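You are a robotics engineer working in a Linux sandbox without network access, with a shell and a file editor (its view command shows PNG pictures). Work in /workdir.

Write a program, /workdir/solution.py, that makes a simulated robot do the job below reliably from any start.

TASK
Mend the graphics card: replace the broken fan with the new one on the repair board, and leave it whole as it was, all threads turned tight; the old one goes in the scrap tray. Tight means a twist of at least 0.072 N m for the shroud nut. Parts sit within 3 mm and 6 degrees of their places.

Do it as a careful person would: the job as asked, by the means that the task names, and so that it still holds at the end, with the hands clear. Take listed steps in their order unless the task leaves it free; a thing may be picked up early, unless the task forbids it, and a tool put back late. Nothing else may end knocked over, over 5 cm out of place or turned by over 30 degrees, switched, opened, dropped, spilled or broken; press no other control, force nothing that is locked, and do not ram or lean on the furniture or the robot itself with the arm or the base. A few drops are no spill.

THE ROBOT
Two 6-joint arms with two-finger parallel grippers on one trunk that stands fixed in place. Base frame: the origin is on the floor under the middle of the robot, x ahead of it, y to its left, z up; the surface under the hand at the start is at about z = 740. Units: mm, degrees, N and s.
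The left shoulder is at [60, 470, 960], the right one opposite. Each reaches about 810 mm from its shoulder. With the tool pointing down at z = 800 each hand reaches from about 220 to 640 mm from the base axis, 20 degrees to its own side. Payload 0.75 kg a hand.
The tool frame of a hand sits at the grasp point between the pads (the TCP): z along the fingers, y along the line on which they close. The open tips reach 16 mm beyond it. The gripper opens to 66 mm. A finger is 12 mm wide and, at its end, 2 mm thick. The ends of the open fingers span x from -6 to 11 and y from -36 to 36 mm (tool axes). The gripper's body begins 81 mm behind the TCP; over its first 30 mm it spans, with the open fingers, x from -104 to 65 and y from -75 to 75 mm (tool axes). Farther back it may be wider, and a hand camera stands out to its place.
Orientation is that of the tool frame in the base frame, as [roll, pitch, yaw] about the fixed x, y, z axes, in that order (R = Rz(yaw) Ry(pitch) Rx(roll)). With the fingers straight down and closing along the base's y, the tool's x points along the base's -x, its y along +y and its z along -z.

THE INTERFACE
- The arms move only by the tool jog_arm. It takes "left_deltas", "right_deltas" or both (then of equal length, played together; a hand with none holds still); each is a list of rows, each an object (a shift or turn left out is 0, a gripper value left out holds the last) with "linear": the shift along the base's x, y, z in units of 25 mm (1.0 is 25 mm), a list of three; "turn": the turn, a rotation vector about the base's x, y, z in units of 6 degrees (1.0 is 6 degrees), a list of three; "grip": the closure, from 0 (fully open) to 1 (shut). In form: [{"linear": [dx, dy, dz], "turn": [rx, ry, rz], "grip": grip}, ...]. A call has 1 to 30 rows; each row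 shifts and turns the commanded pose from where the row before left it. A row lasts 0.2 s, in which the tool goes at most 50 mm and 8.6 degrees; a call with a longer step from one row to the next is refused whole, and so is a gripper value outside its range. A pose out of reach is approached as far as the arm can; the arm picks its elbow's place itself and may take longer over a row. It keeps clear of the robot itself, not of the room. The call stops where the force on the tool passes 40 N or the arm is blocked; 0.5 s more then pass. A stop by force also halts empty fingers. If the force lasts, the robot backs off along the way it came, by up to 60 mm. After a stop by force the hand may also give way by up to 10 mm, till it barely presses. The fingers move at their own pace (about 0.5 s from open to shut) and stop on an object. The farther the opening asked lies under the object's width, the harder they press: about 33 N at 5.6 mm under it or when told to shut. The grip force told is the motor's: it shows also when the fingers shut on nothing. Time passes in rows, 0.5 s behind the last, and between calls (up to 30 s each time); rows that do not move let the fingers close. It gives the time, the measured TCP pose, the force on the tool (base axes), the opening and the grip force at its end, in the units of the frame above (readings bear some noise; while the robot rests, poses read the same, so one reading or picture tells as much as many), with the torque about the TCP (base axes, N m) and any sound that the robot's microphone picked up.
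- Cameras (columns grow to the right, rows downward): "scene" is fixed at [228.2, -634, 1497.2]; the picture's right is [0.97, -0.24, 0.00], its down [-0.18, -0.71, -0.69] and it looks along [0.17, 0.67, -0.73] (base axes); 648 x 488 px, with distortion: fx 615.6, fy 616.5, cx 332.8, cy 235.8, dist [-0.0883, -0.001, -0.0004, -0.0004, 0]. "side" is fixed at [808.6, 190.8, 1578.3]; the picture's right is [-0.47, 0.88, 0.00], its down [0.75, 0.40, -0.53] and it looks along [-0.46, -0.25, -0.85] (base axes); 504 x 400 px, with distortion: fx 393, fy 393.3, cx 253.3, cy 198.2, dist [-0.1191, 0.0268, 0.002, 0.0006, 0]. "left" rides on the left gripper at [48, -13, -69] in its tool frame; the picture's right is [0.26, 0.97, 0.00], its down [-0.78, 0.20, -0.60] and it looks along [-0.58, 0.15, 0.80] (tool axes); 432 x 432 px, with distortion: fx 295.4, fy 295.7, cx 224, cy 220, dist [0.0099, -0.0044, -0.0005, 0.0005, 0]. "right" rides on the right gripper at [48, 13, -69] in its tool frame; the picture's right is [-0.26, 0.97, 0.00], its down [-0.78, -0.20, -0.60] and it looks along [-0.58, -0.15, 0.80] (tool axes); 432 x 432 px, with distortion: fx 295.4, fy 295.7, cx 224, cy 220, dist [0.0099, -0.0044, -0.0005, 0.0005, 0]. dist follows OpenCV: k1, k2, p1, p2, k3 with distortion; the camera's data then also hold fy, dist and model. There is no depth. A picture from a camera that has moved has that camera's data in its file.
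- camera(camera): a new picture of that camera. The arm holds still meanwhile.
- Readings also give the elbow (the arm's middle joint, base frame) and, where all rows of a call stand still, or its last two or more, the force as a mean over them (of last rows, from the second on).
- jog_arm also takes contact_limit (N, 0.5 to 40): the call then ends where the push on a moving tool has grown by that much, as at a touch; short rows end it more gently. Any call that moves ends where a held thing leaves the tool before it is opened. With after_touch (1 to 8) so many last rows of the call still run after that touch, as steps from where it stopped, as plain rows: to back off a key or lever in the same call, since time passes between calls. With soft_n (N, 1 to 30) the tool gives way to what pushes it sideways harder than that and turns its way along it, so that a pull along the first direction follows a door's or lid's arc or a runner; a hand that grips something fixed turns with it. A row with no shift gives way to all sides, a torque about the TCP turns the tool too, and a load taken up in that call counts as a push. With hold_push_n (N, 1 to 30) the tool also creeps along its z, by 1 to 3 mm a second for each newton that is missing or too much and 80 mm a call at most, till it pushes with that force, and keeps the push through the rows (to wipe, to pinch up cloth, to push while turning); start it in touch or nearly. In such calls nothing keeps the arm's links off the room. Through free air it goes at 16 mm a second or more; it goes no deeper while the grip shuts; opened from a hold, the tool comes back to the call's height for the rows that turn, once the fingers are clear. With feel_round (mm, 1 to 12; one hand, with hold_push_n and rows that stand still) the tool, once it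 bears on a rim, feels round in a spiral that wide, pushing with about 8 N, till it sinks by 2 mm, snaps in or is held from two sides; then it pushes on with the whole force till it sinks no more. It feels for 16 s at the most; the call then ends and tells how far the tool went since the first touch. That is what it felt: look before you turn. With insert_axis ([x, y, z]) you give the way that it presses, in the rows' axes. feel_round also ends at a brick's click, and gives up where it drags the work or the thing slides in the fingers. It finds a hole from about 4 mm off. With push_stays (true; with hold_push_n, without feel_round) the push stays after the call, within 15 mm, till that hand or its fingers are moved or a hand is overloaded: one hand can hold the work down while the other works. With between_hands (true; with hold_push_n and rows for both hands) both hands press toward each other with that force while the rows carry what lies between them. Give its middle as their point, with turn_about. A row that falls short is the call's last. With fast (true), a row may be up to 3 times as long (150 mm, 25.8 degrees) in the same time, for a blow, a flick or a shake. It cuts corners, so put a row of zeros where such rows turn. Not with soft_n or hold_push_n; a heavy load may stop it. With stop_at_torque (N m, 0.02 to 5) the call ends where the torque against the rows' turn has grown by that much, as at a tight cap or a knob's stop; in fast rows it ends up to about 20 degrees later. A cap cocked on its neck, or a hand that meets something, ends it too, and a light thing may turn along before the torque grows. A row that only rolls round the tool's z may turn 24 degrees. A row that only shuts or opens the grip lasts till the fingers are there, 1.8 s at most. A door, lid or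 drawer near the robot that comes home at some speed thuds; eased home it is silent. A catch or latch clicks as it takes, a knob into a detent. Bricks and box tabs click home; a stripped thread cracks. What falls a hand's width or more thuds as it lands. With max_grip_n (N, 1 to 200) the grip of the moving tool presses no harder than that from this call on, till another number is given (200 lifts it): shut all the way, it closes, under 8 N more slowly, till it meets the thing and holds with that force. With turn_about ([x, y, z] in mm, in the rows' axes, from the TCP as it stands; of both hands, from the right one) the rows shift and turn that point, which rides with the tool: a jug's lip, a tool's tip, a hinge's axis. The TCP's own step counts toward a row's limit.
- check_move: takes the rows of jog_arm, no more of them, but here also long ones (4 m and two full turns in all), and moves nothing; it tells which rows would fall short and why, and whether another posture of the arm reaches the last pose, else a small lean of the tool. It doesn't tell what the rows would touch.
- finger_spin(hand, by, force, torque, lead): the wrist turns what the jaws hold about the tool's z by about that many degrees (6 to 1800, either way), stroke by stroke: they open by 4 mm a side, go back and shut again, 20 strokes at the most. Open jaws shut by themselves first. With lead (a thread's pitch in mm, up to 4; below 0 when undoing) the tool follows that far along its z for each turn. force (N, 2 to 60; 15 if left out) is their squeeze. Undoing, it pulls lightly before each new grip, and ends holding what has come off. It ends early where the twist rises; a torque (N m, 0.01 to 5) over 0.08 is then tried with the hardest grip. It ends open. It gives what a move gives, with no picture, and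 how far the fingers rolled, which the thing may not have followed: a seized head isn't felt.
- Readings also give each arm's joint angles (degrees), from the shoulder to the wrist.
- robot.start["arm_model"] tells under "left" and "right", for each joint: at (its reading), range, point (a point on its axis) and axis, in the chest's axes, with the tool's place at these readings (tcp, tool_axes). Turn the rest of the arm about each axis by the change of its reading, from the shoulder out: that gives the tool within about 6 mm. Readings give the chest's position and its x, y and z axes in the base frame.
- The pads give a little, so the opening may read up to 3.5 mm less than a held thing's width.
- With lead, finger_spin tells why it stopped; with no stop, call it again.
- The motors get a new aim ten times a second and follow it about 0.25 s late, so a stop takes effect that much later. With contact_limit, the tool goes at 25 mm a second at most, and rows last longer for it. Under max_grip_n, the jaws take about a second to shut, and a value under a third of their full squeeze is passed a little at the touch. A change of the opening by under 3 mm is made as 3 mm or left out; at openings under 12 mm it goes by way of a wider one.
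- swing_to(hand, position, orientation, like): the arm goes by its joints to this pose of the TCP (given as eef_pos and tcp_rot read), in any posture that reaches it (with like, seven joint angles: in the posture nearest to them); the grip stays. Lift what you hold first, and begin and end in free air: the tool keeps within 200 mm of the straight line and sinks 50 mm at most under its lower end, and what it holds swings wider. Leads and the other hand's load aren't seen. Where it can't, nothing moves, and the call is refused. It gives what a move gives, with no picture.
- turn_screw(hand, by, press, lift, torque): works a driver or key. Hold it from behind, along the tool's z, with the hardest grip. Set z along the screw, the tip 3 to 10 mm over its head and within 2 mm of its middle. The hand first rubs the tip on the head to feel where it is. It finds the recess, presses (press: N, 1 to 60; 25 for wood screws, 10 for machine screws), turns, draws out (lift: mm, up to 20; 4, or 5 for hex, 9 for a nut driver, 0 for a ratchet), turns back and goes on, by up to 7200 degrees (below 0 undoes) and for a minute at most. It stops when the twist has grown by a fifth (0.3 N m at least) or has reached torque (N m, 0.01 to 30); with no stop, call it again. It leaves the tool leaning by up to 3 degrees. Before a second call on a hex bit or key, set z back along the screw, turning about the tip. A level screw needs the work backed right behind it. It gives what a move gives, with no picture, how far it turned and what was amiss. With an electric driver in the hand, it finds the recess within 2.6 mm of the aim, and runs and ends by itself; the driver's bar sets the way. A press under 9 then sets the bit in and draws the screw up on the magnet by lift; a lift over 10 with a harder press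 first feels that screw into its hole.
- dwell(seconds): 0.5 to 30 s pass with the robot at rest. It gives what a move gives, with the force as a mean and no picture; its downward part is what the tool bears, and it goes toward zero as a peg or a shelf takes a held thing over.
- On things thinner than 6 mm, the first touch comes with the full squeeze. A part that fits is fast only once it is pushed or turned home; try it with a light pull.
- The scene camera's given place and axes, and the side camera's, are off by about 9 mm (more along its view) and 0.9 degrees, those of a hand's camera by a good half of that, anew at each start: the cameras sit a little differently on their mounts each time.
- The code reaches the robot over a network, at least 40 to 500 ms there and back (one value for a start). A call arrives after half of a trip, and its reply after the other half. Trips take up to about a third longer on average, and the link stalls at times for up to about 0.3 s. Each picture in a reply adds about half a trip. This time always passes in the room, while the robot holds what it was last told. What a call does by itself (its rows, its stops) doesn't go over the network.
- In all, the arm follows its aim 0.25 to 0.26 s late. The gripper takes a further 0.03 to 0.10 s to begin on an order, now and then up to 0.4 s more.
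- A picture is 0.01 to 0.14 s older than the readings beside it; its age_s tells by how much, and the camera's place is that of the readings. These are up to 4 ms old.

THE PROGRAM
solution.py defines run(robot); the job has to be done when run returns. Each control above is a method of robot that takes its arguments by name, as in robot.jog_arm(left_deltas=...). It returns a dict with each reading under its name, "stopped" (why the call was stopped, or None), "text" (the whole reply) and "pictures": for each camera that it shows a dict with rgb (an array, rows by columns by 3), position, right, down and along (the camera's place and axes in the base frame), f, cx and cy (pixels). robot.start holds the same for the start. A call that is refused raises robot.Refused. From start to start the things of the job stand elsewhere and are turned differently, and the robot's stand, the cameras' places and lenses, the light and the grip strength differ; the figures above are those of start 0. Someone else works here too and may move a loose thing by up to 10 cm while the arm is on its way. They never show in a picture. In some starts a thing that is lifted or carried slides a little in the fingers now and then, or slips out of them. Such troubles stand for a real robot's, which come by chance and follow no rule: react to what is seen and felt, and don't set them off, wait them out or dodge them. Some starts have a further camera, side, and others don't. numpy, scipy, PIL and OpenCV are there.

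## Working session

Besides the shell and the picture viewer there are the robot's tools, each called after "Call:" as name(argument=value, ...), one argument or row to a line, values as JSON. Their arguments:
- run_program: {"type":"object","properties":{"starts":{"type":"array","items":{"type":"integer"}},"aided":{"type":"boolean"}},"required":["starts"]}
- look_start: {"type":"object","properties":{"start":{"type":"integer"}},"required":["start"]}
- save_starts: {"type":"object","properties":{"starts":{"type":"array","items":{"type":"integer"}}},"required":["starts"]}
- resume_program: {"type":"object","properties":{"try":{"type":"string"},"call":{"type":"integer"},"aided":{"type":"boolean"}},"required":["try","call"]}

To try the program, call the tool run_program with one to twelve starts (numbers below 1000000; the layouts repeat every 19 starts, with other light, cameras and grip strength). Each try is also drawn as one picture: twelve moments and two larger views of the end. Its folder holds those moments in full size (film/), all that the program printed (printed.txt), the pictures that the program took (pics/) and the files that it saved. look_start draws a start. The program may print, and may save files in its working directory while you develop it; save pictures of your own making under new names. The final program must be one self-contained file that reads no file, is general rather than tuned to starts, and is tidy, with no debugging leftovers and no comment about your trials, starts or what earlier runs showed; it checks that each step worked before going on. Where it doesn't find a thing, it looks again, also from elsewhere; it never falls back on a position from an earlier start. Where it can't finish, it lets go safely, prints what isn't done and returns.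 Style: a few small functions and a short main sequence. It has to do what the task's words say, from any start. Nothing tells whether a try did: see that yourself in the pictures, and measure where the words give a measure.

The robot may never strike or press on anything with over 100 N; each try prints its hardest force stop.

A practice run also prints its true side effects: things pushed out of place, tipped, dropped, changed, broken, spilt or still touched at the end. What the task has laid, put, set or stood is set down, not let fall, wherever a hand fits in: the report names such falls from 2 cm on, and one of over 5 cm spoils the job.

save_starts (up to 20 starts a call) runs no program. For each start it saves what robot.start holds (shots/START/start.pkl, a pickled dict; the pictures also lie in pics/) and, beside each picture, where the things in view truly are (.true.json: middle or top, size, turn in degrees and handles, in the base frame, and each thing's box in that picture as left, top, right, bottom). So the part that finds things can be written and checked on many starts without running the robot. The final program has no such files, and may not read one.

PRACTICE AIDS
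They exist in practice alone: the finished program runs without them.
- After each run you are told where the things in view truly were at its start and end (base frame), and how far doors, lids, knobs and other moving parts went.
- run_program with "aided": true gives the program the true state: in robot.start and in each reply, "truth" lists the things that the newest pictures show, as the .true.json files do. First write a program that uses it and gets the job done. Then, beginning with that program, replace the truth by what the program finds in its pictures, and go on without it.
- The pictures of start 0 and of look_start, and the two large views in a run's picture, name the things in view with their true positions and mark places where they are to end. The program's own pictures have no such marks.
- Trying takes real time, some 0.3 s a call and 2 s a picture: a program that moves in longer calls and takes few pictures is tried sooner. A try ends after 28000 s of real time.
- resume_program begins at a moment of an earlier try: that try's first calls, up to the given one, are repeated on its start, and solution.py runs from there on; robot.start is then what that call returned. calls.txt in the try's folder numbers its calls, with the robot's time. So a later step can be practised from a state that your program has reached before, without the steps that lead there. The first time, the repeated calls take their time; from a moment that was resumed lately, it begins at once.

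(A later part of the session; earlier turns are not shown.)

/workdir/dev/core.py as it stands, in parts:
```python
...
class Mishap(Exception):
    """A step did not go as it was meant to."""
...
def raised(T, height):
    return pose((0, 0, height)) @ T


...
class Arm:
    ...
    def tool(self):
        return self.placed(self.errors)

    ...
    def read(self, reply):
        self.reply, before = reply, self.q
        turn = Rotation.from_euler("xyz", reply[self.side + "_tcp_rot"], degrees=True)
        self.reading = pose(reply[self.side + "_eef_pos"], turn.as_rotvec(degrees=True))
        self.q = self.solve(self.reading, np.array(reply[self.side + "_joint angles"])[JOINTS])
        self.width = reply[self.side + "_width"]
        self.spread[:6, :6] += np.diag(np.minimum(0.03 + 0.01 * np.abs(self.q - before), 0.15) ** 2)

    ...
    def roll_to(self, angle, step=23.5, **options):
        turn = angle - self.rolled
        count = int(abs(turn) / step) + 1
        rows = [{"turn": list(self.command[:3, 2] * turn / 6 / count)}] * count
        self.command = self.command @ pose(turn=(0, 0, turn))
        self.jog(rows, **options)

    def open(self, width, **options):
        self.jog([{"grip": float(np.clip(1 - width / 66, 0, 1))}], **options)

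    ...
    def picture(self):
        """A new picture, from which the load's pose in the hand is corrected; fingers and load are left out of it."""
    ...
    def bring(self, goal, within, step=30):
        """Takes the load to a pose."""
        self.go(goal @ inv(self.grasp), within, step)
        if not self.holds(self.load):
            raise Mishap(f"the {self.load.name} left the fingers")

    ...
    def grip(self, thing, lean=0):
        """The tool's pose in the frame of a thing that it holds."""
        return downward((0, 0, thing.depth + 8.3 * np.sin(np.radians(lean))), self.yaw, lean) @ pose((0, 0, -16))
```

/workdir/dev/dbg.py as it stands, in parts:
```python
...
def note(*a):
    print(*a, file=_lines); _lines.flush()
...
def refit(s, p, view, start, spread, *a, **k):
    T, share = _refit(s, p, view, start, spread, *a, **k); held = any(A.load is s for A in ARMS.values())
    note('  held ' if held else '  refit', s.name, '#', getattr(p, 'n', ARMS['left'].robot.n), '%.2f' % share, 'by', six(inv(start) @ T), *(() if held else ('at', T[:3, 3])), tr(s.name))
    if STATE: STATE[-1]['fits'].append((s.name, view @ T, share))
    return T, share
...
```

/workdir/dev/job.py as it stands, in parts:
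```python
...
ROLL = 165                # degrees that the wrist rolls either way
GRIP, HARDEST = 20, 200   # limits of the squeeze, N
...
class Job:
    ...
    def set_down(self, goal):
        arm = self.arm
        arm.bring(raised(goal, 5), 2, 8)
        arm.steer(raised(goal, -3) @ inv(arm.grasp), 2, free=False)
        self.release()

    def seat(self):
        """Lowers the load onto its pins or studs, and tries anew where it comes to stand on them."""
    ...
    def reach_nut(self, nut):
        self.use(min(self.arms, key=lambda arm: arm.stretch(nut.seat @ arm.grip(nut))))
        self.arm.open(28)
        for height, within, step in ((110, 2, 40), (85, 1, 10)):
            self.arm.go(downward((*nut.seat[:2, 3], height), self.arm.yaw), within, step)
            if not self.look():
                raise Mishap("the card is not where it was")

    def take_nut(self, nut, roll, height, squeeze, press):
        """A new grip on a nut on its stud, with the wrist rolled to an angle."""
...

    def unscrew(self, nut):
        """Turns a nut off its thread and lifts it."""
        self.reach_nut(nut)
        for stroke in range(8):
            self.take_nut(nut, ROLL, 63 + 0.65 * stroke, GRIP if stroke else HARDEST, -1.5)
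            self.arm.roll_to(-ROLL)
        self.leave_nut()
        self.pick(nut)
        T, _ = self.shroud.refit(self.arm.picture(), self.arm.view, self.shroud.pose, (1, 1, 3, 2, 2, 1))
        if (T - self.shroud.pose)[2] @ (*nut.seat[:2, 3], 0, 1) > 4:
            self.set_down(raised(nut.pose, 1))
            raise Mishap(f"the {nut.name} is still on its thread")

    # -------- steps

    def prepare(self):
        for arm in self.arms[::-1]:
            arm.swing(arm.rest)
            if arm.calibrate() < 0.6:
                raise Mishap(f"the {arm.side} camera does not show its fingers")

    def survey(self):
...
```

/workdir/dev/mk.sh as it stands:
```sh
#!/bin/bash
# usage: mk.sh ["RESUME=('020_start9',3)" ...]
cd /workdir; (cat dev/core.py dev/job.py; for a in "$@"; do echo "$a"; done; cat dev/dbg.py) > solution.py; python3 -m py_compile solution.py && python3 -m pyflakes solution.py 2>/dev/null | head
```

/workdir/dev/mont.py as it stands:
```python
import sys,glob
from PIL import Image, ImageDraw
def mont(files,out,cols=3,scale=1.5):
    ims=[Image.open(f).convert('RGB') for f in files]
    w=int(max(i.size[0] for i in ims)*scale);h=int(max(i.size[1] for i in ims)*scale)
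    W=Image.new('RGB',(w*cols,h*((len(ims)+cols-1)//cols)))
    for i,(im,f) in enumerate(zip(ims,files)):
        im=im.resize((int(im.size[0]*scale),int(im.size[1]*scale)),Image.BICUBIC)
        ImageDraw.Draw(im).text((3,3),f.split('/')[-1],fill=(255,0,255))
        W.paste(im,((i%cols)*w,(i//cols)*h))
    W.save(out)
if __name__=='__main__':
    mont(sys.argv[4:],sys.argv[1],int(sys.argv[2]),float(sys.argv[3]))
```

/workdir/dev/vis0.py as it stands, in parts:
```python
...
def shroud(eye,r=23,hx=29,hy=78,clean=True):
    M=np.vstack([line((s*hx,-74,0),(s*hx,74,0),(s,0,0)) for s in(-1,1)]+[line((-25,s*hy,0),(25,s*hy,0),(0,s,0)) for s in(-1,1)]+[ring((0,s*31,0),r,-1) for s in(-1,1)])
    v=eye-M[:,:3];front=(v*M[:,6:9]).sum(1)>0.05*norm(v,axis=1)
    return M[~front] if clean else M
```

```bash
cd /workdir && ls runs/020_start4 | head -5; cut -c1-230 runs/020_start4/log.txt | head -130
```

```text
calls.txt
film
film.png
gos.pkl
log.pkl
STEP 0 prepare # 0 t 0 cpu 0
STEP 1 survey # 10 t 11.8 cpu 1
  refit shroud # 13 0.93 by [-0.53  0.01 -2.08 -1.75  2.71  0.74] at [21.47 66.02 25.92] [(393, 72, 783, -90, 0)]
  refit shroud # 15 0.98 by [ 3.25 -1.48  4.88 -1.05 -0.23  0.45] at [24.95 64.7  30.68] [(393, 72, 783, -90, 0)]
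  locate left # 16 True 185 0.97 1 jump [-5.02 -7.04 -1.38  2.75 -1.88  0.03]
  locate left # 18 True 167 0.97 1 jump [-0.85 -0.36  0.16  0.05 -0.4  -0.02]
  refit shroud # 22 0.94 by [ 0.79  2.05 -4.37 -3.44  0.6  -1.2 ] at [38.79 55.05 23.63] [(393, 72, 783, -90, 0)]
  refit shroud # 24 0.96 by [-0.56  2.98 -1.33  0.15  0.09 -0.03] at [38.28 57.96 22.13] [(393, 72, 783, -90, 0)]
  locate right # 25 True 168 0.97 1 jump [-0.91 -8.62  1.05  3.13 -0.31 -0.  ]
  locate right # 27 True 169 0.97 1 jump [ 1.5  -0.    0.65 -0.07  0.35 -0.05]
  refit scrap tray # 32 1.00 by [ 0.35  0.88 -1.22 -0.58 -0.6  -0.25] at [  60.35 -234.12   -1.22] [(453, -163, 760, -90, 0)]
  refit scrap tray # 34 1.00 by [-1.03 -1.61  1.41  0.2   0.68  0.16] at [  59.29 -235.71    0.19] [(453, -163, 760, -90, 0)]
  refit new fan # 38 0.95 by [ 0.77 -1.36 -1.46  0.14  0.3  -2.33] at [  2.85 221.45  -1.46] [(391, 295, 754, 53, 0), (393, 41, 780, -90, 0)]
  refit new fan # 40 0.86 by [-1.05  0.8   0.93 -0.06  0.03  0.03] at [  2.5  222.71  -0.53] [(391, 295, 754, 53, 0), (393, 41, 780, -90, 0)]
STEP 2 take_off left nut # 40 t 53.9 cpu 13
  locate left # 43 True 108 0.96 1 jump [-0.39 -0.74  0.63 -0.   -0.11  0.03]
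  locate left # 48 True 88 0.90 1 jump [-0.34  0.38 -0.21  0.09 -0.03  0.01]
rolled left # 55 tool [ 0.93 68.26 66.04] roll -164.6 w 14.5 F [0.5, -1.4, -1.5] -0.07 [(394, 140, 801, -123, 1), (394, 2, 800, -90, 1)]
rolled left # 62 tool [ 0.53 68.36 64.91] roll -164.4 w 14.5 F [3.0, -3.3, -0.9] -0.09 [(394, 140, 801, -155, 0), (394, 2, 800, -90, 0)]
rolled left # 70 tool [ 0.05 69.29 64.8 ] roll -164.7 w 14.5 F [1.2, -1.0, -2.1] 0.03 [(394, 141, 802, 172, 0), (393, 3, 799, -90, 0)]
rolled left # 77 tool [-0.1  69.09 65.34] roll -164.5 w 14.5 F [2.3, -1.4, -0.1] -0.04 [(393, 141, 802, 139, 0), (393, 3, 799, -90, 0)]
rolled left # 84 tool [-0.73 69.8  65.61] roll -164.7 w 14.5 F [2.9, -2.1, -0.3] 0.06 [(393, 141, 802, 107, 0), (393, 3, 799, -90, 0)]
rolled left # 91 tool [ 0.32 68.68 67.85] roll -165.0 w 14.5 F [0.3, -0.6, -1.8] 0.06 [(394, 141, 803, 76, 0), (393, 3, 799, -90, 0)]
rolled left # 98 tool [-0.17 69.8  67.54] roll -164.8 w 14.5 F [3.3, -3.0, -0.4] 0.03 [(394, 141, 804, 46, 2), (393, 3, 799, -90, 0)]
rolled left # 105 tool [ 0.2  69.16 67.54] roll -164.6 w 14.5 F [1.7, -2.0, -2.4] 0.05 [(394, 141, 804, 16, 0), (393, 3, 799, -90, 0)]
  locate left # 111 True 116 0.94 1 jump [-0.48  0.63  0.24 -0.04  0.05  0.18]
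  refit left nut # 111 0.79 by [ 0.03  0.74  0.75  0.05 -0.1  -0.  ] at [ 0.03 69.74 46.25] [(393, 141, 803, 18, 0), (393, 3, 799, -90, 0)]
  locate left # 113 True 93 0.93 1 jump [ 0.07 -0.18 -0.16  0.04 -0.01  0.04]
  refit left nut # 113 0.58 by [-0.07  0.27  0.47  0.31  0.02  0.  ] at [-0.05 70.02 46.72] [(393, 141, 803, 18, 0), (393, 3, 799, -90, 0)]
  locate left # 117 True 83 0.88 1 jump [-0.26  0.23 -0.01  0.05 -0.03  0.04]
  refit left nut # 117 0.47 by [-0.19  0.33  0.14  0.26  0.05 -0.  ] at [-0.24 70.35 46.87] [(393, 141, 803, 18, 0), (393, 3, 799, -90, 0)]
  held  left nut # 119 0.54 by [-0.24  0.04 -0.91  0.51 -0.09 -0.  ] [(393, 141, 803, 18, 0), (393, 3, 799, -90, 0)]
  held  left nut # 121 0.68 by [ 0.   -0.04 -0.2   0.23  0.11  0.  ] [(393, 141, 810, 18, 0), (393, 3, 799, -90, 0)]
  refit shroud # 121 0.72 by [-0.08  0.28  0.23 -0.02  0.24  0.06] at [-0.08  0.28 28.23] [(393, 72, 783, -90, 0)]
  held  left nut # 123 0.69 by [-0.04  0.05  0.13 -0.   -0.11 -0.  ] [(393, 141, 814, 18, 0), (393, 3, 799, -90, 0)]
  locate left # 123 True 63 0.95 1 jump [ 0.19 -0.34 -0.16  0.02  0.01 -0.07]
  held  left nut # 127 0.53 by [-0.05 -0.23  0.71 -1.55  0.09 -0.  ] [(391, 201, 802, 18, 2), (393, 3, 799, -90, 0)]
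  locate left # 127 True 80 0.96 1 jump [-1.81  0.25 -0.22  0.03 -0.03 -0.02]
pressed left # 129 load [ -0.93 130.87   0.39   0.24   0.35  -0.17] roll 53.0 w 14.5 F [-3.8, 4.6, 12.2] 0.03 [(393, 202, 758, 18, 1), (393, 3, 799, -90, 0)]
  locate left # 133 True 82 1.00 1 jump [ 0.01 -0.11  0.4  -0.03 -0.1  -0.03]
  refit left nut # 133 0.65 by [-0.12  0.02 -0.67 -0.18 -0.16  0.  ] at [ -1.05 130.9   -0.28] [(392, 203, 758, 17, 0), (393, 3, 799, -90, 0)]
STEP 3 take_off right nut # 135 t 208.2 cpu 14
  locate left # 139 True 59 0.89 1 jump [ 1.63 -0.48  0.03 -0.09 -0.09  0.03]
  locate left # 143 True 52 0.88 1 jump [-0.26  0.35 -0.73  0.09  0.07 -0.01]
rolled left # 153 tool [  0.71 -70.12  62.87] roll -164.4 w 14.2 F [5.9, -7.6, 2.6] 0.01 [(392, 203, 758, 17, 0), (393, 3, 800, -120, 0)]
rolled left # 160 tool [  0.59 -69.48  63.81] roll -164.9 w 14.5 F [5.0, -6.7, 0.8] -0.01 [(392, 203, 758, 17, 0), (394, 3, 801, -148, 0)]
rolled left # 169 tool [  0.08 -68.59  66.5 ] roll -164.6 w 14.5 F [-3.2, 3.6, -2.5] -0.02 [(392, 203, 758, 17, 0), (393, 3, 803, -176, 1)]
rolled left # 176 tool [ -0.21 -68.4   65.43] roll -164.5 w 14.5 F [2.0, -3.2, 0.8] 0.0 [(392, 203, 758, 17, 0), (393, 3, 802, 154, 0)]
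rolled left # 184 tool [  0.98 -70.57  66.58] roll -165.0 w 14.5 F [4.1, -5.6, -2.0] 0.0 [(392, 203, 758, 17, 0), (394, 3, 804, 125, 0)]
rolled left # 191 tool [ -0.54 -68.29  65.89] roll -164.5 w 14.5 F [2.3, -5.4, -0.9] -0.04 [(392, 203, 758, 17, 0), (393, 3, 803, 94, 0)]
rolled left # 198 tool [ -0.29 -69.49  67.13] roll -164.6 w 14.5 F [0.9, -1.7, -1.3] -0.02 [(392, 203, 758, 17, 0), (393, 3, 804, 64, 0)]
rolled left # 205 tool [  1.49 -69.48  71.98] roll -164.4 w 14.5 F [-4.1, 4.7, -2.8] 0.01 [(392, 203, 758, 17, 0), (395, 3, 808, 35, 1)]
  locate left # 211 True 67 1.00 1 jump [ 0.08 -0.59  1.11 -0.14 -0.12 -0.29]
  refit right nut # 211 0.30 by [-0.57 -2.46  0.24  0.06  0.    0.  ] at [ -0.57 -71.46  45.74] [(392, 203, 758, 17, 0), (397, -22, 756, 99, 90)]
the right nut is not where it was # 211
  refit right nut # 217 0.33 by [-2.05  0.29 -0.2   0.12  0.05  0.  ] at [-37.05 -68.71  -0.2 ] [(392, 203, 758, 17, 0), (397, -22, 756, 99, 90)]
  refit right nut # 217 0.29 by [-1.5   0.59 -0.57 -0.29  0.08 -0.  ] at [  2.5  -93.41  -0.57] [(392, 203, 758, 17, 0), (397, -22, 756, 99, 90)]
  refit right nut # 217 0.22 by [-2.97 -1.23 -0.48  0.34 -0.45 -0.  ] at [ 138.03 -281.23   -0.48] [(392, 203, 758, 17, 0), (397, -22, 756, 99, 90)]
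  refit right nut # 217 0.27 by [ 1.14  0.14 -0.27  0.01  0.17 -0.  ] at [-32.86 -86.86  -0.27] [(392, 203, 758, 17, 0), (397, -22, 756, 99, 90)]
  refit right nut # 217 0.29 by [-2.61  0.54 -0.05  0.02 -0.21  0.  ] at [-35.61 -60.46  25.95] [(392, 203, 758, 17, 0), (397, -22, 756, 99, 90)]
  refit right nut # 217 0.36 by [-0.79  3.27 -1.34 -0.01 -0.32 -0.  ] at [  1.21 -79.73  24.66] [(392, 203, 758, 17, 0), (397, -22, 756, 99, 90)]
  refit right nut # 217 0.27 by [ 0.78  1.76 -0.77 -0.03  0.11  0.  ] at [-30.22 -75.24  25.23] [(392, 203, 758, 17, 0), (397, -22, 756, 99, 90)]
  refit right nut # 217 0.24 by [-0.92  1.58 -0.94 -0.2  -0.14  0.  ] at [ 28.08 -75.42  25.06] [(392, 203, 758, 17, 0), (397, -22, 756, 99, 90)]
  refit right nut # 220 0.30 by [ 1.76 -0.39  0.13  0.03  0.29 -0.  ] at [-32.24 -86.39   0.13] [(392, 203, 758, 17, 0), (397, -22, 756, 99, 90)]
  refit right nut # 220 0.27 by [-0.87  0.54 -0.25  0.04 -0.    0.  ] at [-35.87  69.54  -0.25] [(392, 203, 758, 17, 0), (397, -22, 756, 99, 90)]
  refit right nut # 220 0.20 by [ 0.34 -1.63  0.13  0.26  0.06 -0.  ] at [34.34 87.37  0.13] [(392, 203, 758, 17, 0), (397, -22, 756, 99, 90)]
  refit right nut # 220 0.21 by [-0.72 -1.67  0.15  0.26 -0.1   0.  ] at [-31.72  87.33   0.15] [(392, 203, 758, 17, 0), (397, -22, 756, 99, 90)]
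  refit right nut # 220 0.18 by [ 1.2   0.32  0.28 -0.05  0.16 -0.  ] at [28.2  88.32 26.28] [(392, 203, 758, 17, 0), (397, -22, 756, 99, 90)]
  refit right nut # 220 0.27 by [-2.   -0.11  0.12  0.08 -0.45  0.  ] at [-35.   -65.11  26.12] [(392, 203, 758, 17, 0), (397, -22, 756, 99, 90)]
  refit right nut # 220 0.19 by [-0.29 -1.52  0.11  0.23 -0.04  0.  ] at [-29.29  88.48  26.11] [(392, 203, 758, 17, 0), (397, -22, 756, 99, 90)]
  refit right nut # 220 0.27 by [ 1.22 -0.74  0.99  0.09  0.38  0.  ] at [  10.22 -133.74   26.99] [(392, 203, 758, 17, 0), (397, -22, 756, 99, 90)]
  refit right nut # 224 0.35 by [-1.49 -0.02  0.11 -0.05 -0.54  0.  ] at [-38.49  82.98   0.11] [(392, 203, 758, 17, 0), (397, -22, 756, 99, 90)]
  refit right nut # 224 0.33 by [-0.51 -0.12 -0.02 -0.02 -0.52 -0.  ] at [-38.51  25.88  -0.02] [(392, 203, 758, 17, 0), (397, -22, 756, 99, 90)]
  refit right nut # 224 0.42 by [-0.8  -0.    0.1  -0.05 -0.29  0.  ] at [-38.8  64.    0.1] [(392, 203, 758, 17, 0), (397, -22, 756, 99, 90)]
  refit right nut # 224 0.34 by [-0.6   0.97  0.31 -0.15  0.06  0.  ] at [ 32.4  -71.03   0.31] [(392, 203, 758, 17, 0), (397, -22, 756, 99, 90)]
  refit right nut # 224 0.34 by [ 1.29  0.1   0.14 -0.01  0.21 -0.  ] at [   2.29 -113.9    26.14] [(392, 203, 758, 17, 0), (397, -22, 756, 99, 90)]
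  refit right nut # 224 0.31 by [-1.54  0.08 -0.28 -0.01 -0.21  0.  ] at [ 26.46 -88.92  25.72] [(392, 203, 758, 17, 0), (397, -22, 756, 99, 90)]
  refit right nut # 224 0.33 by [-2.17  0.04  0.22 -0.05 -0.53  0.  ] at [-37.17  49.04  26.22] [(392, 203, 758, 17, 0), (397, -22, 756, 99, 90)]
  refit right nut # 224 0.43 by [-0.47 -0.35  0.21 -0.81 -0.43  0.  ] at [-37.47  32.65  26.21] [(392, 203, 758, 17, 0), (397, -22, 756, 99, 90)]
  refit right nut # 227 0.33 by [ 1.4   0.51  0.26 -0.04  0.22  0.  ] at [  6.4  -98.49   0.26] [(392, 203, 758, 17, 0), (397, -22, 756, 99, 90)]
  refit right nut # 227 0.29 by [ 0.92 -0.45 -0.44  0.05  0.24  0.  ] at [37.92 83.55 -0.44] [(392, 203, 758, 17, 0), (397, -22, 756, 99, 90)]
  refit right nut # 227 0.33 by [-2.72  0.06  0.39  0.04 -0.39  0.  ] at [-39.72  83.06   0.39] [(392, 203, 758, 17, 0), (397, -22, 756, 99, 90)]
  refit right nut # 227 0.27 by [-1.47  1.36  0.46 -0.16 -0.28 -0.  ] at [ 33.53 -72.64   0.46] [(392, 203, 758, 17, 0), (397, -22, 756, 99, 90)]
  refit right nut # 227 0.34 by [ 0.62  0.32  0.05 -0.11  0.05  0.  ] at [   5.62 -110.68   26.05] [(392, 203, 758, 17, 0), (397, -22, 756, 99, 90)]
  refit right nut # 227 0.28 by [ 0.97 -0.99 -0.2   0.22  0.09 -0.  ] at [  28.97 -106.99   25.8 ] [(392, 203, 758, 17, 0), (397, -22, 756, 99, 90)]
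  refit right nut # 227 0.22 by [-1.55  0.59  0.07 -0.07 -0.26 -0.  ] at [ 30.45 -87.41  26.07] [(392, 203, 758, 17, 0), (397, -22, 756, 99, 90)]
  refit right nut # 227 0.29 by [ 1.19 -0.75 -0.74  0.06  0.3   0.  ] at [35.19 53.25 25.26] [(392, 203, 758, 17, 0), (397, -22, 756, 99, 90)]
  refit right nut # 231 0.36 by [ 2.29 -0.4   0.48  0.06  0.16  0.  ] at [ 39.29 -85.4    0.48] [(392, 203, 758, 17, 0), (397, -22, 756, 99, 90)]
  refit right nut # 231 0.33 by [ 1.91 -0.18  0.4  -0.12 -0.22 -0.  ] at [ 39.91 -68.18   0.4 ] [(392, 203, 758, 17, 0), (397, -22, 756, 99, 90)]
  refit right nut # 231 0.38 by [ 2.67  1.69  0.09 -0.22 -0.01 -0.  ] at [39.67 69.69  0.09] [(392, 203, 758, 17, 0), (397, -22, 756, 99, 90)]
  refit right nut # 231 0.27 by [-3.36 -1.44  0.08  0.6  -0.39 -0.  ] at [ 138.64 -277.44    0.08] [(392, 203, 758, 17, 0), (397, -22, 756, 99, 90)]
  refit right nut # 231 0.31 by [ 2.53 -1.08  0.99  0.11  0.04 -0.  ] at [ 36.53 -66.08  26.99] [(392, 203, 758, 17, 0), (397, -22, 756, 99, 90)]
  refit right nut # 231 0.31 by [ 2.99  0.86 -0.13 -0.34 -0.1  -0.  ] at [ 36.99 -53.14  25.87] [(392, 203, 758, 17, 0), (397, -22, 756, 99, 90)]
  refit right nut # 231 0.24 by [ 1.08 -1.25  1.35  0.19  0.37  0.  ] at [  13.08 -135.25   27.35] [(392, 203, 758, 17, 0), (397, -22, 756, 99, 90)]
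  refit right nut # 231 0.22 by [ 0.64 -1.18  1.48  0.24 -0.05 -0.  ] at [  89.64 -135.18   27.48] [(392, 203, 758, 17, 0), (397, -22, 756, 99, 90)]
  refit right nut # 235 0.38 by [ 0.26  0.36  0.87  0.02 -0.03  0.  ] at [265.26  75.36   0.87] [(392, 203, 758, 17, 0), (397, -22, 756, 99, 90)]
  refit right nut # 235 0.41 by [ 0.2   0.77  1.15 -0.55  0.14 -0.  ] at [259.2   18.77   1.15] [(392, 203, 758, 17, 0), (397, -22, 756, 99, 90)]
  refit right nut # 235 0.27 by [-1.7  -0.18  0.14  0.02 -0.23 -0.  ] at [ -31.7  -105.18    0.14] [(392, 203, 758, 17, 0), (397, -22, 756, 99, 90)]
  refit right nut # 235 0.29 by [ 0.93 -0.14  0.02  0.    0.15  0.  ] at [  30.93 -105.14    0.02] [(392, 203, 758, 17, 0), (397, -22, 756, 99, 90)]
  refit right nut # 235 0.37 by [-1.49  0.06  0.16  0.05 -0.27 -0.  ] at [   2.51 -127.94   26.16] [(392, 203, 758, 17, 0), (397, -22, 756, 99, 90)]
  refit right nut # 235 0.27 by [-0.42  0.15  0.3  -0.07 -0.03  0.  ] at [ -27.42 -128.85   26.3 ] [(392, 203, 758, 17, 0), (397, -22, 756, 99, 90)]
  refit right nut # 235 0.38 by [ 0.55  0.41  1.08 -0.1   0.12 -0.  ] at [238.55  33.41  27.08] [(392, 203, 758, 17, 0), (397, -22, 756, 99, 90)]
  refit right nut # 235 0.36 by [-0.3   1.1   1.17 -0.29 -0.09  0.  ] at [233.7  -16.9   27.17] [(392, 203, 758, 17, 0), (397, -22, 756, 99, 90)]
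  refit right nut # 239 0.43 by [-2.65  0.6  -1.22 -0.1  -0.44 -0.  ] at [ 33.35 -85.4   -1.22] [(392, 203, 758, 17, 0), (397, -22, 756, 99, 90)]
  refit right nut # 239 0.22 by [-0.07  0.87 -0.43 -0.14  0.   -0.  ] at [-3.07 73.87 -0.43] [(392, 203, 758, 17, 0), (397, -22, 756, 99, 90)]
  refit right nut # 239 0.22 by [-1.4  -0.26  0.02  0.04 -0.24  0.  ] at [28.6  95.74  0.02] [(392, 203, 758, 17, 0), (397, -22, 756, 99, 90)]
  refit right nut # 239 0.25 by [-1.44  1.32 -0.28 -0.29 -0.17 -0.  ] at [-32.44  95.32  -0.28] [(392, 203, 758, 17, 0), (397, -22, 756, 99, 90)]
  refit right nut # 239 0.27 by [-0.86  0.28  0.17 -0.1  -0.06 -0.  ] at [-27.86 107.28  26.17] [(392, 203, 758, 17, 0), (397, -22, 756, 99, 90)]
  refit right nut # 239 0.26 by [-0.28 -1.37  0.68  0.2  -0.04  0.  ] at [ 26.72 107.63  26.68] [(392, 203, 758, 17, 0), (397, -22, 756, 99, 90)]
  refit right nut # 239 0.26 by [-0.11 -0.2  -0.08  0.26 -0.01  0.  ] at [-4.11 88.8  25.92] [(392, 203, 758, 17, 0), (397, -22, 756, 99, 90)]
  refit right nut # 239 0.22 by [ 1.4  -0.   -0.16  0.2   0.23  0.  ] at [ 6.4  89.   25.84] [(392, 203, 758, 17, 0), (397, -22, 756, 99, 90)]
  refit right nut # 242 0.38 by [ 0.55 -0.32  0.91 -0.14  0.08  0.  ] at [266.55  10.68   0.91] [(392, 203, 758, 17, 0), (397, -22, 756, 99, 90)]
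  refit right nut # 242 0.44 by [ 0.46 -0.53  1.06 -0.03  0.07  0.  ] at [260.46 -19.53   1.06] [(392, 203, 758, 17, 0), (397, -22, 756, 99, 90)]
  refit right nut # 242 0.57 by [-0.87 -0.07 -0.09  0.43 -0.24 -0.  ] at [  -3.87 -118.07   -0.09] [(392, 203, 758, 17, 0), (397, -22, 756, 99, 90)]
  refit right nut # 245 0.08 by [ 2.97  4.54 -1.09 -0.05  0.03 -0.  ] at [  -0.89 -113.52   -1.13] [(392, 203, 758, 17, 0), (397, -22, 756, 99, 90)]
  refit right nut # 242 0.27 by [ 0.98 -0.49  1.    0.26  0.45  0.  ] at [  13.98 -139.49    1.  ] [(392, 203, 758, 17, 0), (397, -22, 756, 99, 90)]
  refit right nut # 242 0.31 by [-1.13 -1.45  1.07 -0.07 -0.23  0.  ] at [245.87  -1.45  27.07] [(392, 203, 758, 17, 0), (397, -22, 756, 99, 90)]
  refit right nut # 242 0.31 by [ 0.35 -0.22  0.56 -0.06  0.02  0.  ] at [234.35  17.78  26.56] [(392, 203, 758, 17, 0), (397, -22, 756, 99, 90)]
  refit right nut # 242 0.35 by [ 1.82  0.8   0.81 -0.31  0.28  0.  ] at [239.82  45.8   26.81] [(392, 203, 758, 17, 0), (397, -22, 756, 99, 90)]
  refit right nut # 242 0.25 by [ 0.89 -0.95  0.8   0.29  0.34  0.  ] at [-26.11 119.05  26.8 ] [(392, 203, 758, 17, 0), (397, -22, 756, 99, 90)]
the right nut is nowhere to be seen # 245
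  refit right nut # 251 0.33 by [-1.46 -0.94  0.34  0.26 -0.02 -0.  ] at [-36.46 -69.94   0.34] [(392, 203, 758, 17, 0), (397, -22, 756, 99, 90)]
  refit right nut # 251 0.34 by [ 2.05  2.99 -1.25 -0.15 -0.12 -0.  ] at [  8.05 -92.01  -1.25] [(392, 203, 758, 17, 0), (397, -22, 756, 99, 90)]
  refit right nut # 251 0.24 by [ 0.88  0.48 -0.47 -0.02  0.19 -0.  ] at [-33.12 -88.52  -0.47] [(392, 203, 758, 17, 0), (397, -22, 756, 99, 90)]
  refit right nut # 251 0.32 by [-4.05 -1.35 -0.64  0.41 -0.25 -0.  ] at [ 138.95 -284.35   -0.64] [(392, 203, 758, 17, 0), (397, -22, 756, 99, 90)]
  refit right nut # 251 0.33 by [ 1.05  3.48 -1.47 -0.18  0.29  0.  ] at [  4.05 -80.52  24.53] [(392, 203, 758, 17, 0), (397, -22, 756, 99, 90)]
  refit right nut # 251 0.25 by [-1.8  -1.27  0.43  0.39 -0.25  0.  ] at [-34.8  -61.27  26.43] [(392, 203, 758, 17, 0), (397, -22, 756, 99, 90)]
  refit right nut # 251 0.28 by [ 1.53  0.86 -0.59 -0.05  0.24 -0.  ] at [-29.47 -76.14  25.41] [(392, 203, 758, 17, 0), (397, -22, 756, 99, 90)]
  refit right nut # 251 0.21 by [-2.04  0.69 -0.1  -0.01 -0.37 -0.  ] at [-35.04 -67.31  25.9 ] [(392, 203, 758, 17, 0), (397, -22, 756, 99, 90)]
  refit right nut # 254 0.40 by [-1.84  0.31 -0.32  0.07 -0.43 -0.  ] at [-35.84 -86.69  -0.32] [(392, 203, 758, 17, 0), (397, -22, 756, 99, 90)]
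```

```bash
cd /workdir && python3 dev/mont.py a.png 3 1.3 runs/020_start4/n0211.jpg runs/020_start4/n0217.jpg runs/020_start4/n0227.jpg runs/020_start4/n0242.jpg runs/020_start4/n0245.jpg runs/020_start4/n0133.jpg && python3 - <<'E'
s=open('dev/job.py').read()
a=s.index('    def unscrew(self, nut):'); b=s.index('    # -------- steps')
s=s[:a]+'''    def unscrew(self, nut):
        """Turns a nut off its thread and lifts it, without letting go after the last stroke."""
        self.reach_nut(nut)
        arm, home = self.arm, self.arm.rolled
        for stroke in range(8):
            self.take_nut(nut, ROLL, 63 + 0.65 * stroke, GRIP if stroke else HARDEST, 2)
            arm.roll_to(-ROLL if stroke < 7 else home)
            if stroke > 4 and arm.tool[2, 3] > 69.5:
                break
        arm.roll_to(home)
        arm.load, arm.grasp = nut, inv(arm.grip(nut))
        arm.bring(raised(nut.seat, 8), 2, 3)
        T, _ = self.shroud.refit(arm.picture(), arm.view, self.shroud.pose, (1, 1, 3, 2, 2, 1))
        if (T - self.shroud.pose)[2] @ (*nut.seat[:2, 3], 0, 1) > 4:
            self.set_down(raised(nut.seat, 1))
            raise Mishap(f"the {nut.name} is still on its thread")

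'''+s[b:]
open('dev/job.py','w').write(s)
s=open('dev/dbg.py').read()
s=s.replace("    note('  held '","    if share > 0.45 or held or max(spread) != 3 or spread[2] != 3: note('  held '")
open('dev/dbg.py','w').write(s)
E
dev/mk.sh
```

```text
(no output)
```

View /workdir/a.png

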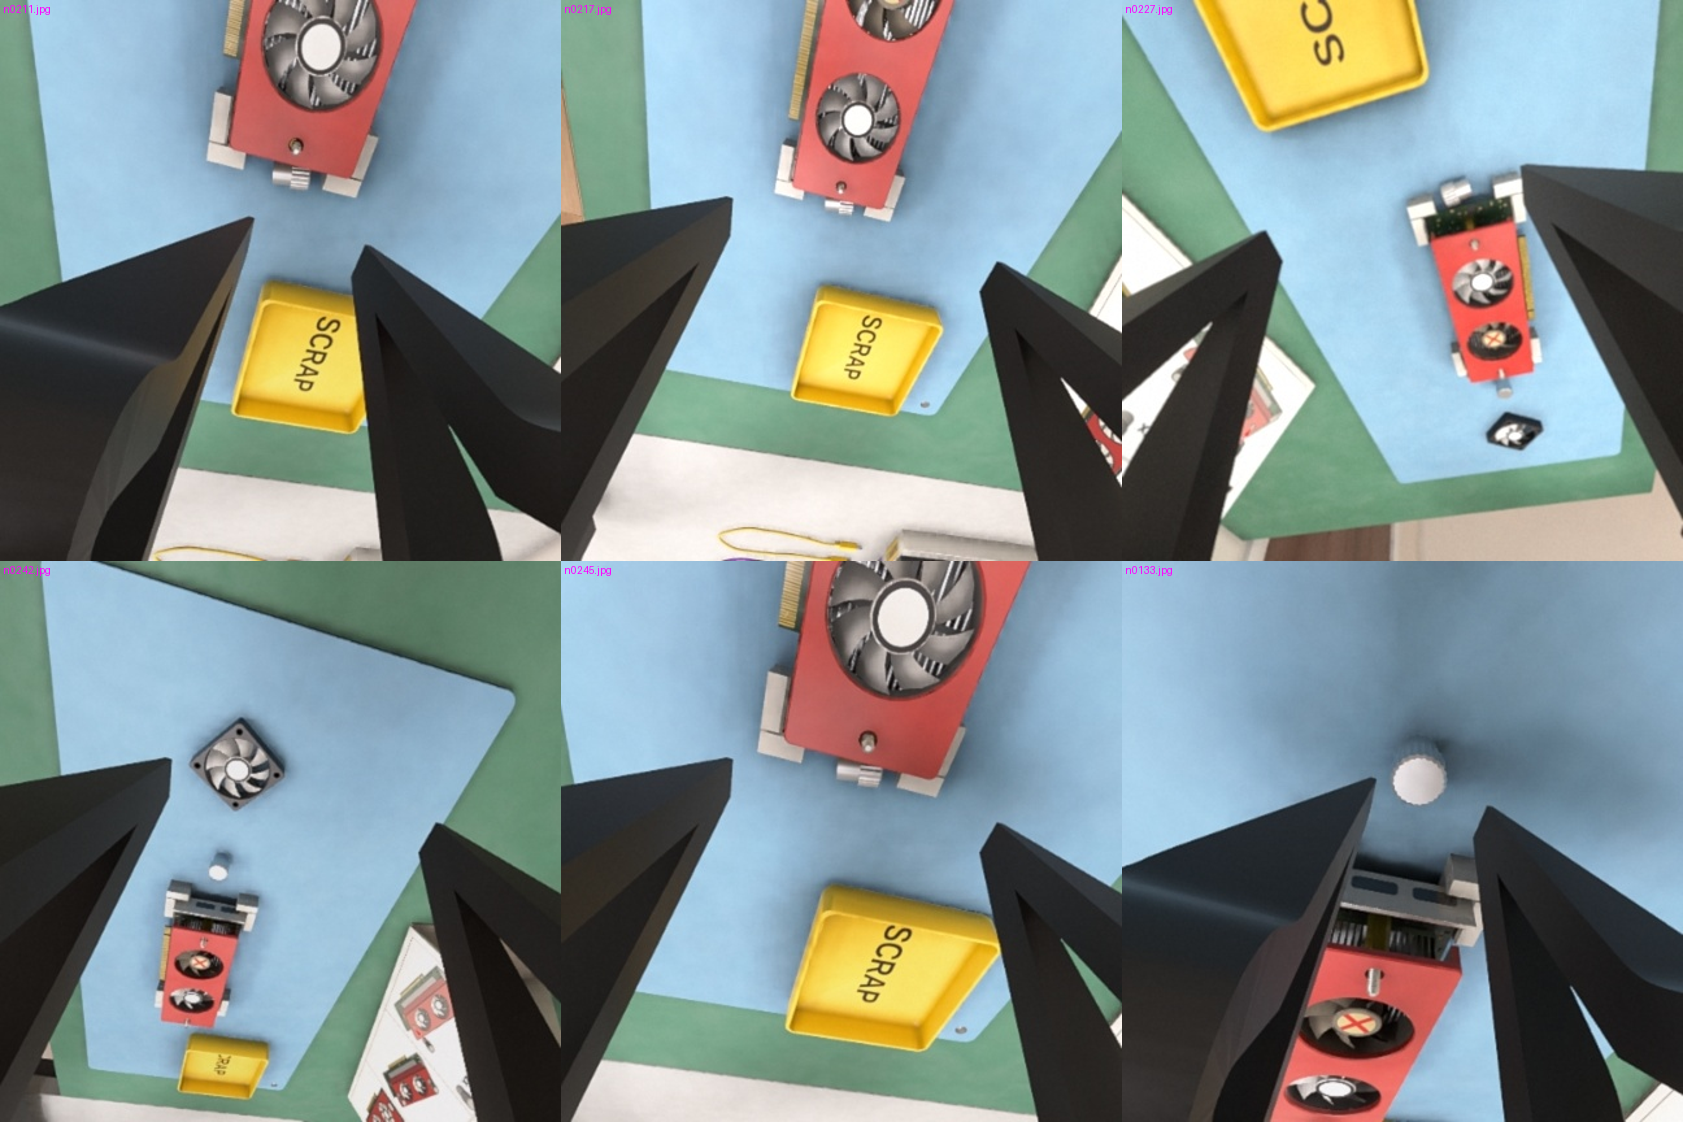

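Call:
run_program(
  starts=[4,2,0,11],
  aided=true,
)

```text
start 4: the program ran to its end; ended at 981 s after 657 calls; force stops 0; side effects: none; picture: runs/021_start4/film.png
truly, at the start (base frame, mm): fan shroud middle [393.0, 72.0, 783.0], turned -90.0 degrees; fan middle [391.0, 295.0, 754.0], turned 53.0 degrees; fan middle [393.0, 41.0, 780.0], turned -90.0 degrees; shroud nut middle [393.0, 141.0, 799.0], turned -90.0 degrees; shroud nut middle [393.0, 3.0, 799.0], turned -90.0 degrees; broken fan middle [393.0, 103.0, 780.0], turned -90.0 degrees; scrap tray top [453.0, -163.0, 752.0], turned -90.0 degrees; graphics card middle [389.0, 73.0, 777.0], turned -90.0 degrees; repair board middle [413.0, 72.0, 752.0], turned -90.0 degrees; scrap tray middle [453.0, -163.0, 760.0], turned -90.0 degrees
truly, at the end (base frame, mm): fan shroud middle [392.0, 71.0, 783.0], turned -90.0 degrees; fan middle [392.0, 103.0, 780.0], turned 90.0 degrees; fan middle [392.0, 41.0, 780.0], turned -90.0 degrees; shroud nut middle [393.0, 141.0, 799.0], turned 150.0 degrees; shroud nut middle [393.0, 3.0, 799.0], turned -171.0 degrees; broken fan middle [452.0, -162.0, 758.0], turned -90.0 degrees; scrap tray top [453.0, -163.0, 752.0], turned -90.0 degrees; scrap tray middle [453.0, -163.0, 760.0], turned -90.0 degrees; graphics card middle [389.0, 73.0, 777.0], turned -90.0 degrees; repair board middle [413.0, 72.0, 752.0], turned -90.0 degrees; graphics card leaflet middle [729.0, -24.0, 873.0], turned -79.0 degrees; yellow plug middle [562.0, -627.0, 745.0], turned -90.0 degrees
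STEP 0 prepare # 0 t 0 cpu 0
STEP 1 survey # 10 t 11.8 cpu 1
STEP 2 take_off left nut # 41 t 52.8 cpu 11
STEP 3 take_off right nut # 127 t 195.2 cpu 12
STEP 4 take_off shroud # 223 t 352.9 cpu 13
STEP 5 scrap broken fan # 249 t 384.9 cpu 13
STEP 6 install new fan # 306 t 460.8 cpu 17
STEP 7 install shroud # 342 t 505.4 cpu 19
STEP 8 install left nut # 373 t 544.1 cpu 20
the left nut is not seated # 405
STEP 9 tighten left nut # 433 t 613.4 cpu 24
STEP 10 install right nut # 502 t 741.0 cpu 24
STEP 11 tighten right nut # 547 t 795.4 cpu 26
STEP 12 withdraw # 656 t 977.4 cpu 27
real 1036 cpu 26.6

start 2: the program ran to its end; ended at 925 s after 610 calls; force stops 1, the hardest at 44 N; side effects: none; picture: runs/021_start2/film.png
truly, at the start (base frame, mm): fan shroud middle [343.0, -128.0, 783.0], turned -90.0 degrees; fan middle [296.0, 137.0, 754.0], turned -26.0 degrees; fan middle [343.0, -159.0, 780.0], turned -90.0 degrees; shroud nut middle [343.0, -59.0, 799.0], turned -90.0 degrees; shroud nut middle [343.0, -197.0, 799.0], turned -90.0 degrees; broken fan middle [343.0, -97.0, 780.0], turned -90.0 degrees; scrap tray top [403.0, -363.0, 752.0], turned -90.0 degrees; graphics card middle [339.0, -127.0, 777.0], turned -90.0 degrees; scrap tray middle [403.0, -363.0, 760.0], turned -90.0 degrees; repair board middle [363.0, -128.0, 752.0], turned -90.0 degrees; graphics card leaflet middle [658.0, -157.0, 873.0], turned -86.0 degrees
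truly, at the end (base frame, mm): fan shroud middle [345.0, -128.0, 783.0], turned -91.0 degrees; fan middle [344.0, -97.0, 780.0], turned 0.0 degrees; fan middle [344.0, -159.0, 780.0], turned -90.0 degrees; shroud nut middle [345.0, -59.0, 799.0], turned -113.0 degrees; shroud nut middle [344.0, -197.0, 799.0], turned -111.0 degrees; broken fan middle [405.0, -363.0, 758.0], turned -90.0 degrees; scrap tray top [404.0, -363.0, 752.0], turned -90.0 degrees; scrap tray middle [404.0, -363.0, 760.0], turned -90.0 degrees; graphics card middle [340.0, -127.0, 777.0], turned -90.0 degrees; repair board middle [364.0, -127.0, 752.0], turned -90.0 degrees; yellow plug middle [512.0, -827.0, 745.0], turned -90.0 degrees; graphics card leaflet middle [658.0, -157.0, 873.0], turned -86.0 degrees
STEP 0 prepare # 0 t 0 cpu 0
STEP 1 survey # 10 t 11.3 cpu 1
STEP 2 take_off left nut # 46 t 63.0 cpu 18
STEP 3 take_off right nut # 134 t 214.8 cpu 19
STEP 4 take_off shroud # 221 t 359.5 cpu 20
STEP 5 scrap broken fan # 248 t 392.1 cpu 21
STEP 6 install new fan # 275 t 427.4 cpu 25
STEP 7 install shroud # 312 t 473.1 cpu 27
STEP 8 install left nut # 346 t 518.6 cpu 30
STEP 9 tighten left nut # 378 t 556.1 cpu 31
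STEP 10 install right nut # 459 t 698.3 cpu 32
STEP 11 tighten right nut # 497 t 742.1 cpu 33
the right arm was stopped: stopped in row 6 (right hand): the force on the tool passed its limit at 44 N (the readings are from after the stop); the commanded pose is now the measured one # 570
STEP 12 withdraw # 609 t 921.9 cpu 34
real 993 cpu 33.4

start 0: the program ran to its end; ended at 833 s after 581 calls; force stops 0; side effects: none; picture: runs/021_start0/film.png
truly, at the start (base frame, mm): fan shroud middle [443.0, -28.0, 783.0], turned -90.0 degrees; fan middle [350.0, 172.0, 754.0], turned 0.0 degrees; fan middle [443.0, -59.0, 780.0], turned -90.0 degrees; shroud nut middle [443.0, 41.0, 799.0], turned -90.0 degrees; shroud nut middle [443.0, -97.0, 799.0], turned -90.0 degrees; broken fan middle [443.0, 3.0, 780.0], turned -90.0 degrees; scrap tray top [503.0, -263.0, 752.0], turned -90.0 degrees; graphics card middle [439.0, -27.0, 777.0], turned -90.0 degrees; repair board middle [463.0, -28.0, 752.0], turned -90.0 degrees; scrap tray middle [503.0, -263.0, 760.0], turned -90.0 degrees
truly, at the end (base frame, mm): fan shroud middle [443.0, -27.0, 783.0], turned -90.0 degrees; fan middle [442.0, 3.0, 780.0], turned 0.0 degrees; fan middle [442.0, -59.0, 780.0], turned -90.0 degrees; shroud nut middle [443.0, 41.0, 799.0], turned 171.0 degrees; shroud nut middle [443.0, -97.0, 799.0], turned -121.0 degrees; broken fan middle [506.0, -261.0, 758.0], turned -89.0 degrees; scrap tray top [503.0, -263.0, 752.0], turned -90.0 degrees; scrap tray middle [503.0, -263.0, 760.0], turned -90.0 degrees; graphics card middle [439.0, -27.0, 777.0], turned -90.0 degrees; repair board middle [463.0, -28.0, 752.0], turned -90.0 degrees; graphics card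 leaflet middle [744.0, 26.0, 873.0], turned -86.0 degrees; yellow plug middle [613.0, -727.0, 745.0], turned -90.0 degrees
STEP 0 prepare # 0 t 0 cpu 0
STEP 1 survey # 10 t 9.7 cpu 1
STEP 2 take_off left nut # 40 t 47.6 cpu 11
STEP 3 take_off right nut # 129 t 191.4 cpu 12
STEP 4 take_off shroud # 214 t 330.1 cpu 13
STEP 5 scrap broken fan # 239 t 359.1 cpu 14
STEP 6 install new fan # 267 t 393.9 cpu 18
STEP 7 install shroud # 308 t 441.2 cpu 19
STEP 8 install left nut # 342 t 482.1 cpu 20
STEP 9 tighten left nut # 374 t 520.5 cpu 21
STEP 10 install right nut # 452 t 651.2 cpu 21
STEP 11 tighten right nut # 505 t 709.6 cpu 23
STEP 12 withdraw # 580 t 830.2 cpu 24
real 869 cpu 23.4

start 11: the program ran to its end; ended at 832 s after 611 calls; force stops 0; side effects: none; picture: runs/021_start11/film.png
truly, at the start (base frame, mm): fan shroud middle [293.0, -28.0, 783.0], turned -90.0 degrees; fan middle [336.0, 174.0, 754.0], turned -84.0 degrees; fan middle [293.0, -59.0, 780.0], turned -90.0 degrees; shroud nut middle [293.0, 41.0, 799.0], turned -90.0 degrees; shroud nut middle [293.0, -97.0, 799.0], turned -90.0 degrees; broken fan middle [293.0, 3.0, 780.0], turned -90.0 degrees; scrap tray top [353.0, -263.0, 752.0], turned -90.0 degrees; scrap tray middle [353.0, -263.0, 760.0], turned -90.0 degrees; graphics card middle [289.0, -27.0, 777.0], turned -90.0 degrees; repair board middle [313.0, -28.0, 752.0], turned -90.0 degrees; graphics card leaflet middle [613.0, -99.0, 873.0], turned -85.0 degrees
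truly, at the end (base frame, mm): fan shroud middle [294.0, -27.0, 783.0], turned -90.0 degrees; fan middle [293.0, 3.0, 780.0], turned -90.0 degrees; fan middle [293.0, -58.0, 780.0], turned -90.0 degrees; shroud nut middle [293.0, 41.0, 799.0], turned -176.0 degrees; shroud nut middle [209.0, -163.0, 756.0], turned -75.0 degrees; broken fan middle [354.0, -263.0, 758.0], turned -90.0 degrees; scrap tray top [353.0, -263.0, 752.0], turned -90.0 degrees; scrap tray middle [353.0, -263.0, 760.0], turned -90.0 degrees; graphics card middle [289.0, -27.0, 777.0], turned -90.0 degrees; repair board middle [313.0, -28.0, 752.0], turned -90.0 degrees; graphics card leaflet middle [613.0, -99.0, 873.0], turned -85.0 degrees; yellow plug middle [462.0, -727.0, 745.0], turned -90.0 degrees
STEP 0 prepare # 0 t 0 cpu 0
STEP 1 survey # 10 t 8.8 cpu 1
STEP 2 take_off left nut # 40 t 44.7 cpu 11
STEP 3 take_off right nut # 126 t 170.4 cpu 12
STEP 4 take_off shroud # 210 t 298.0 cpu 13
STEP 5 scrap broken fan # 236 t 326.6 cpu 15
STEP 6 install new fan # 269 t 362.8 cpu 18
the new fan is not where it was # 273
STEP 7 install shroud # 315 t 410.8 cpu 22
STEP 8 install left nut # 345 t 446.6 cpu 25
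STEP 9 tighten left nut # 376 t 481.0 cpu 26
STEP 10 install right nut # 475 t 632.3 cpu 27
the right nut is not where it was # 482
the right nut is nowhere to be seen # 512
the right nut is nowhere to be seen # 543
the right nut is nowhere to be seen # 576
the right nut is nowhere to be seen # 607
not done: install right nut # 607
not done: tighten right nut # 607
STEP 11 recover # 607 t 824.7 cpu 96
STEP 12 withdraw # 610 t 829.4 cpu 96
real 879 cpu 96.1
```

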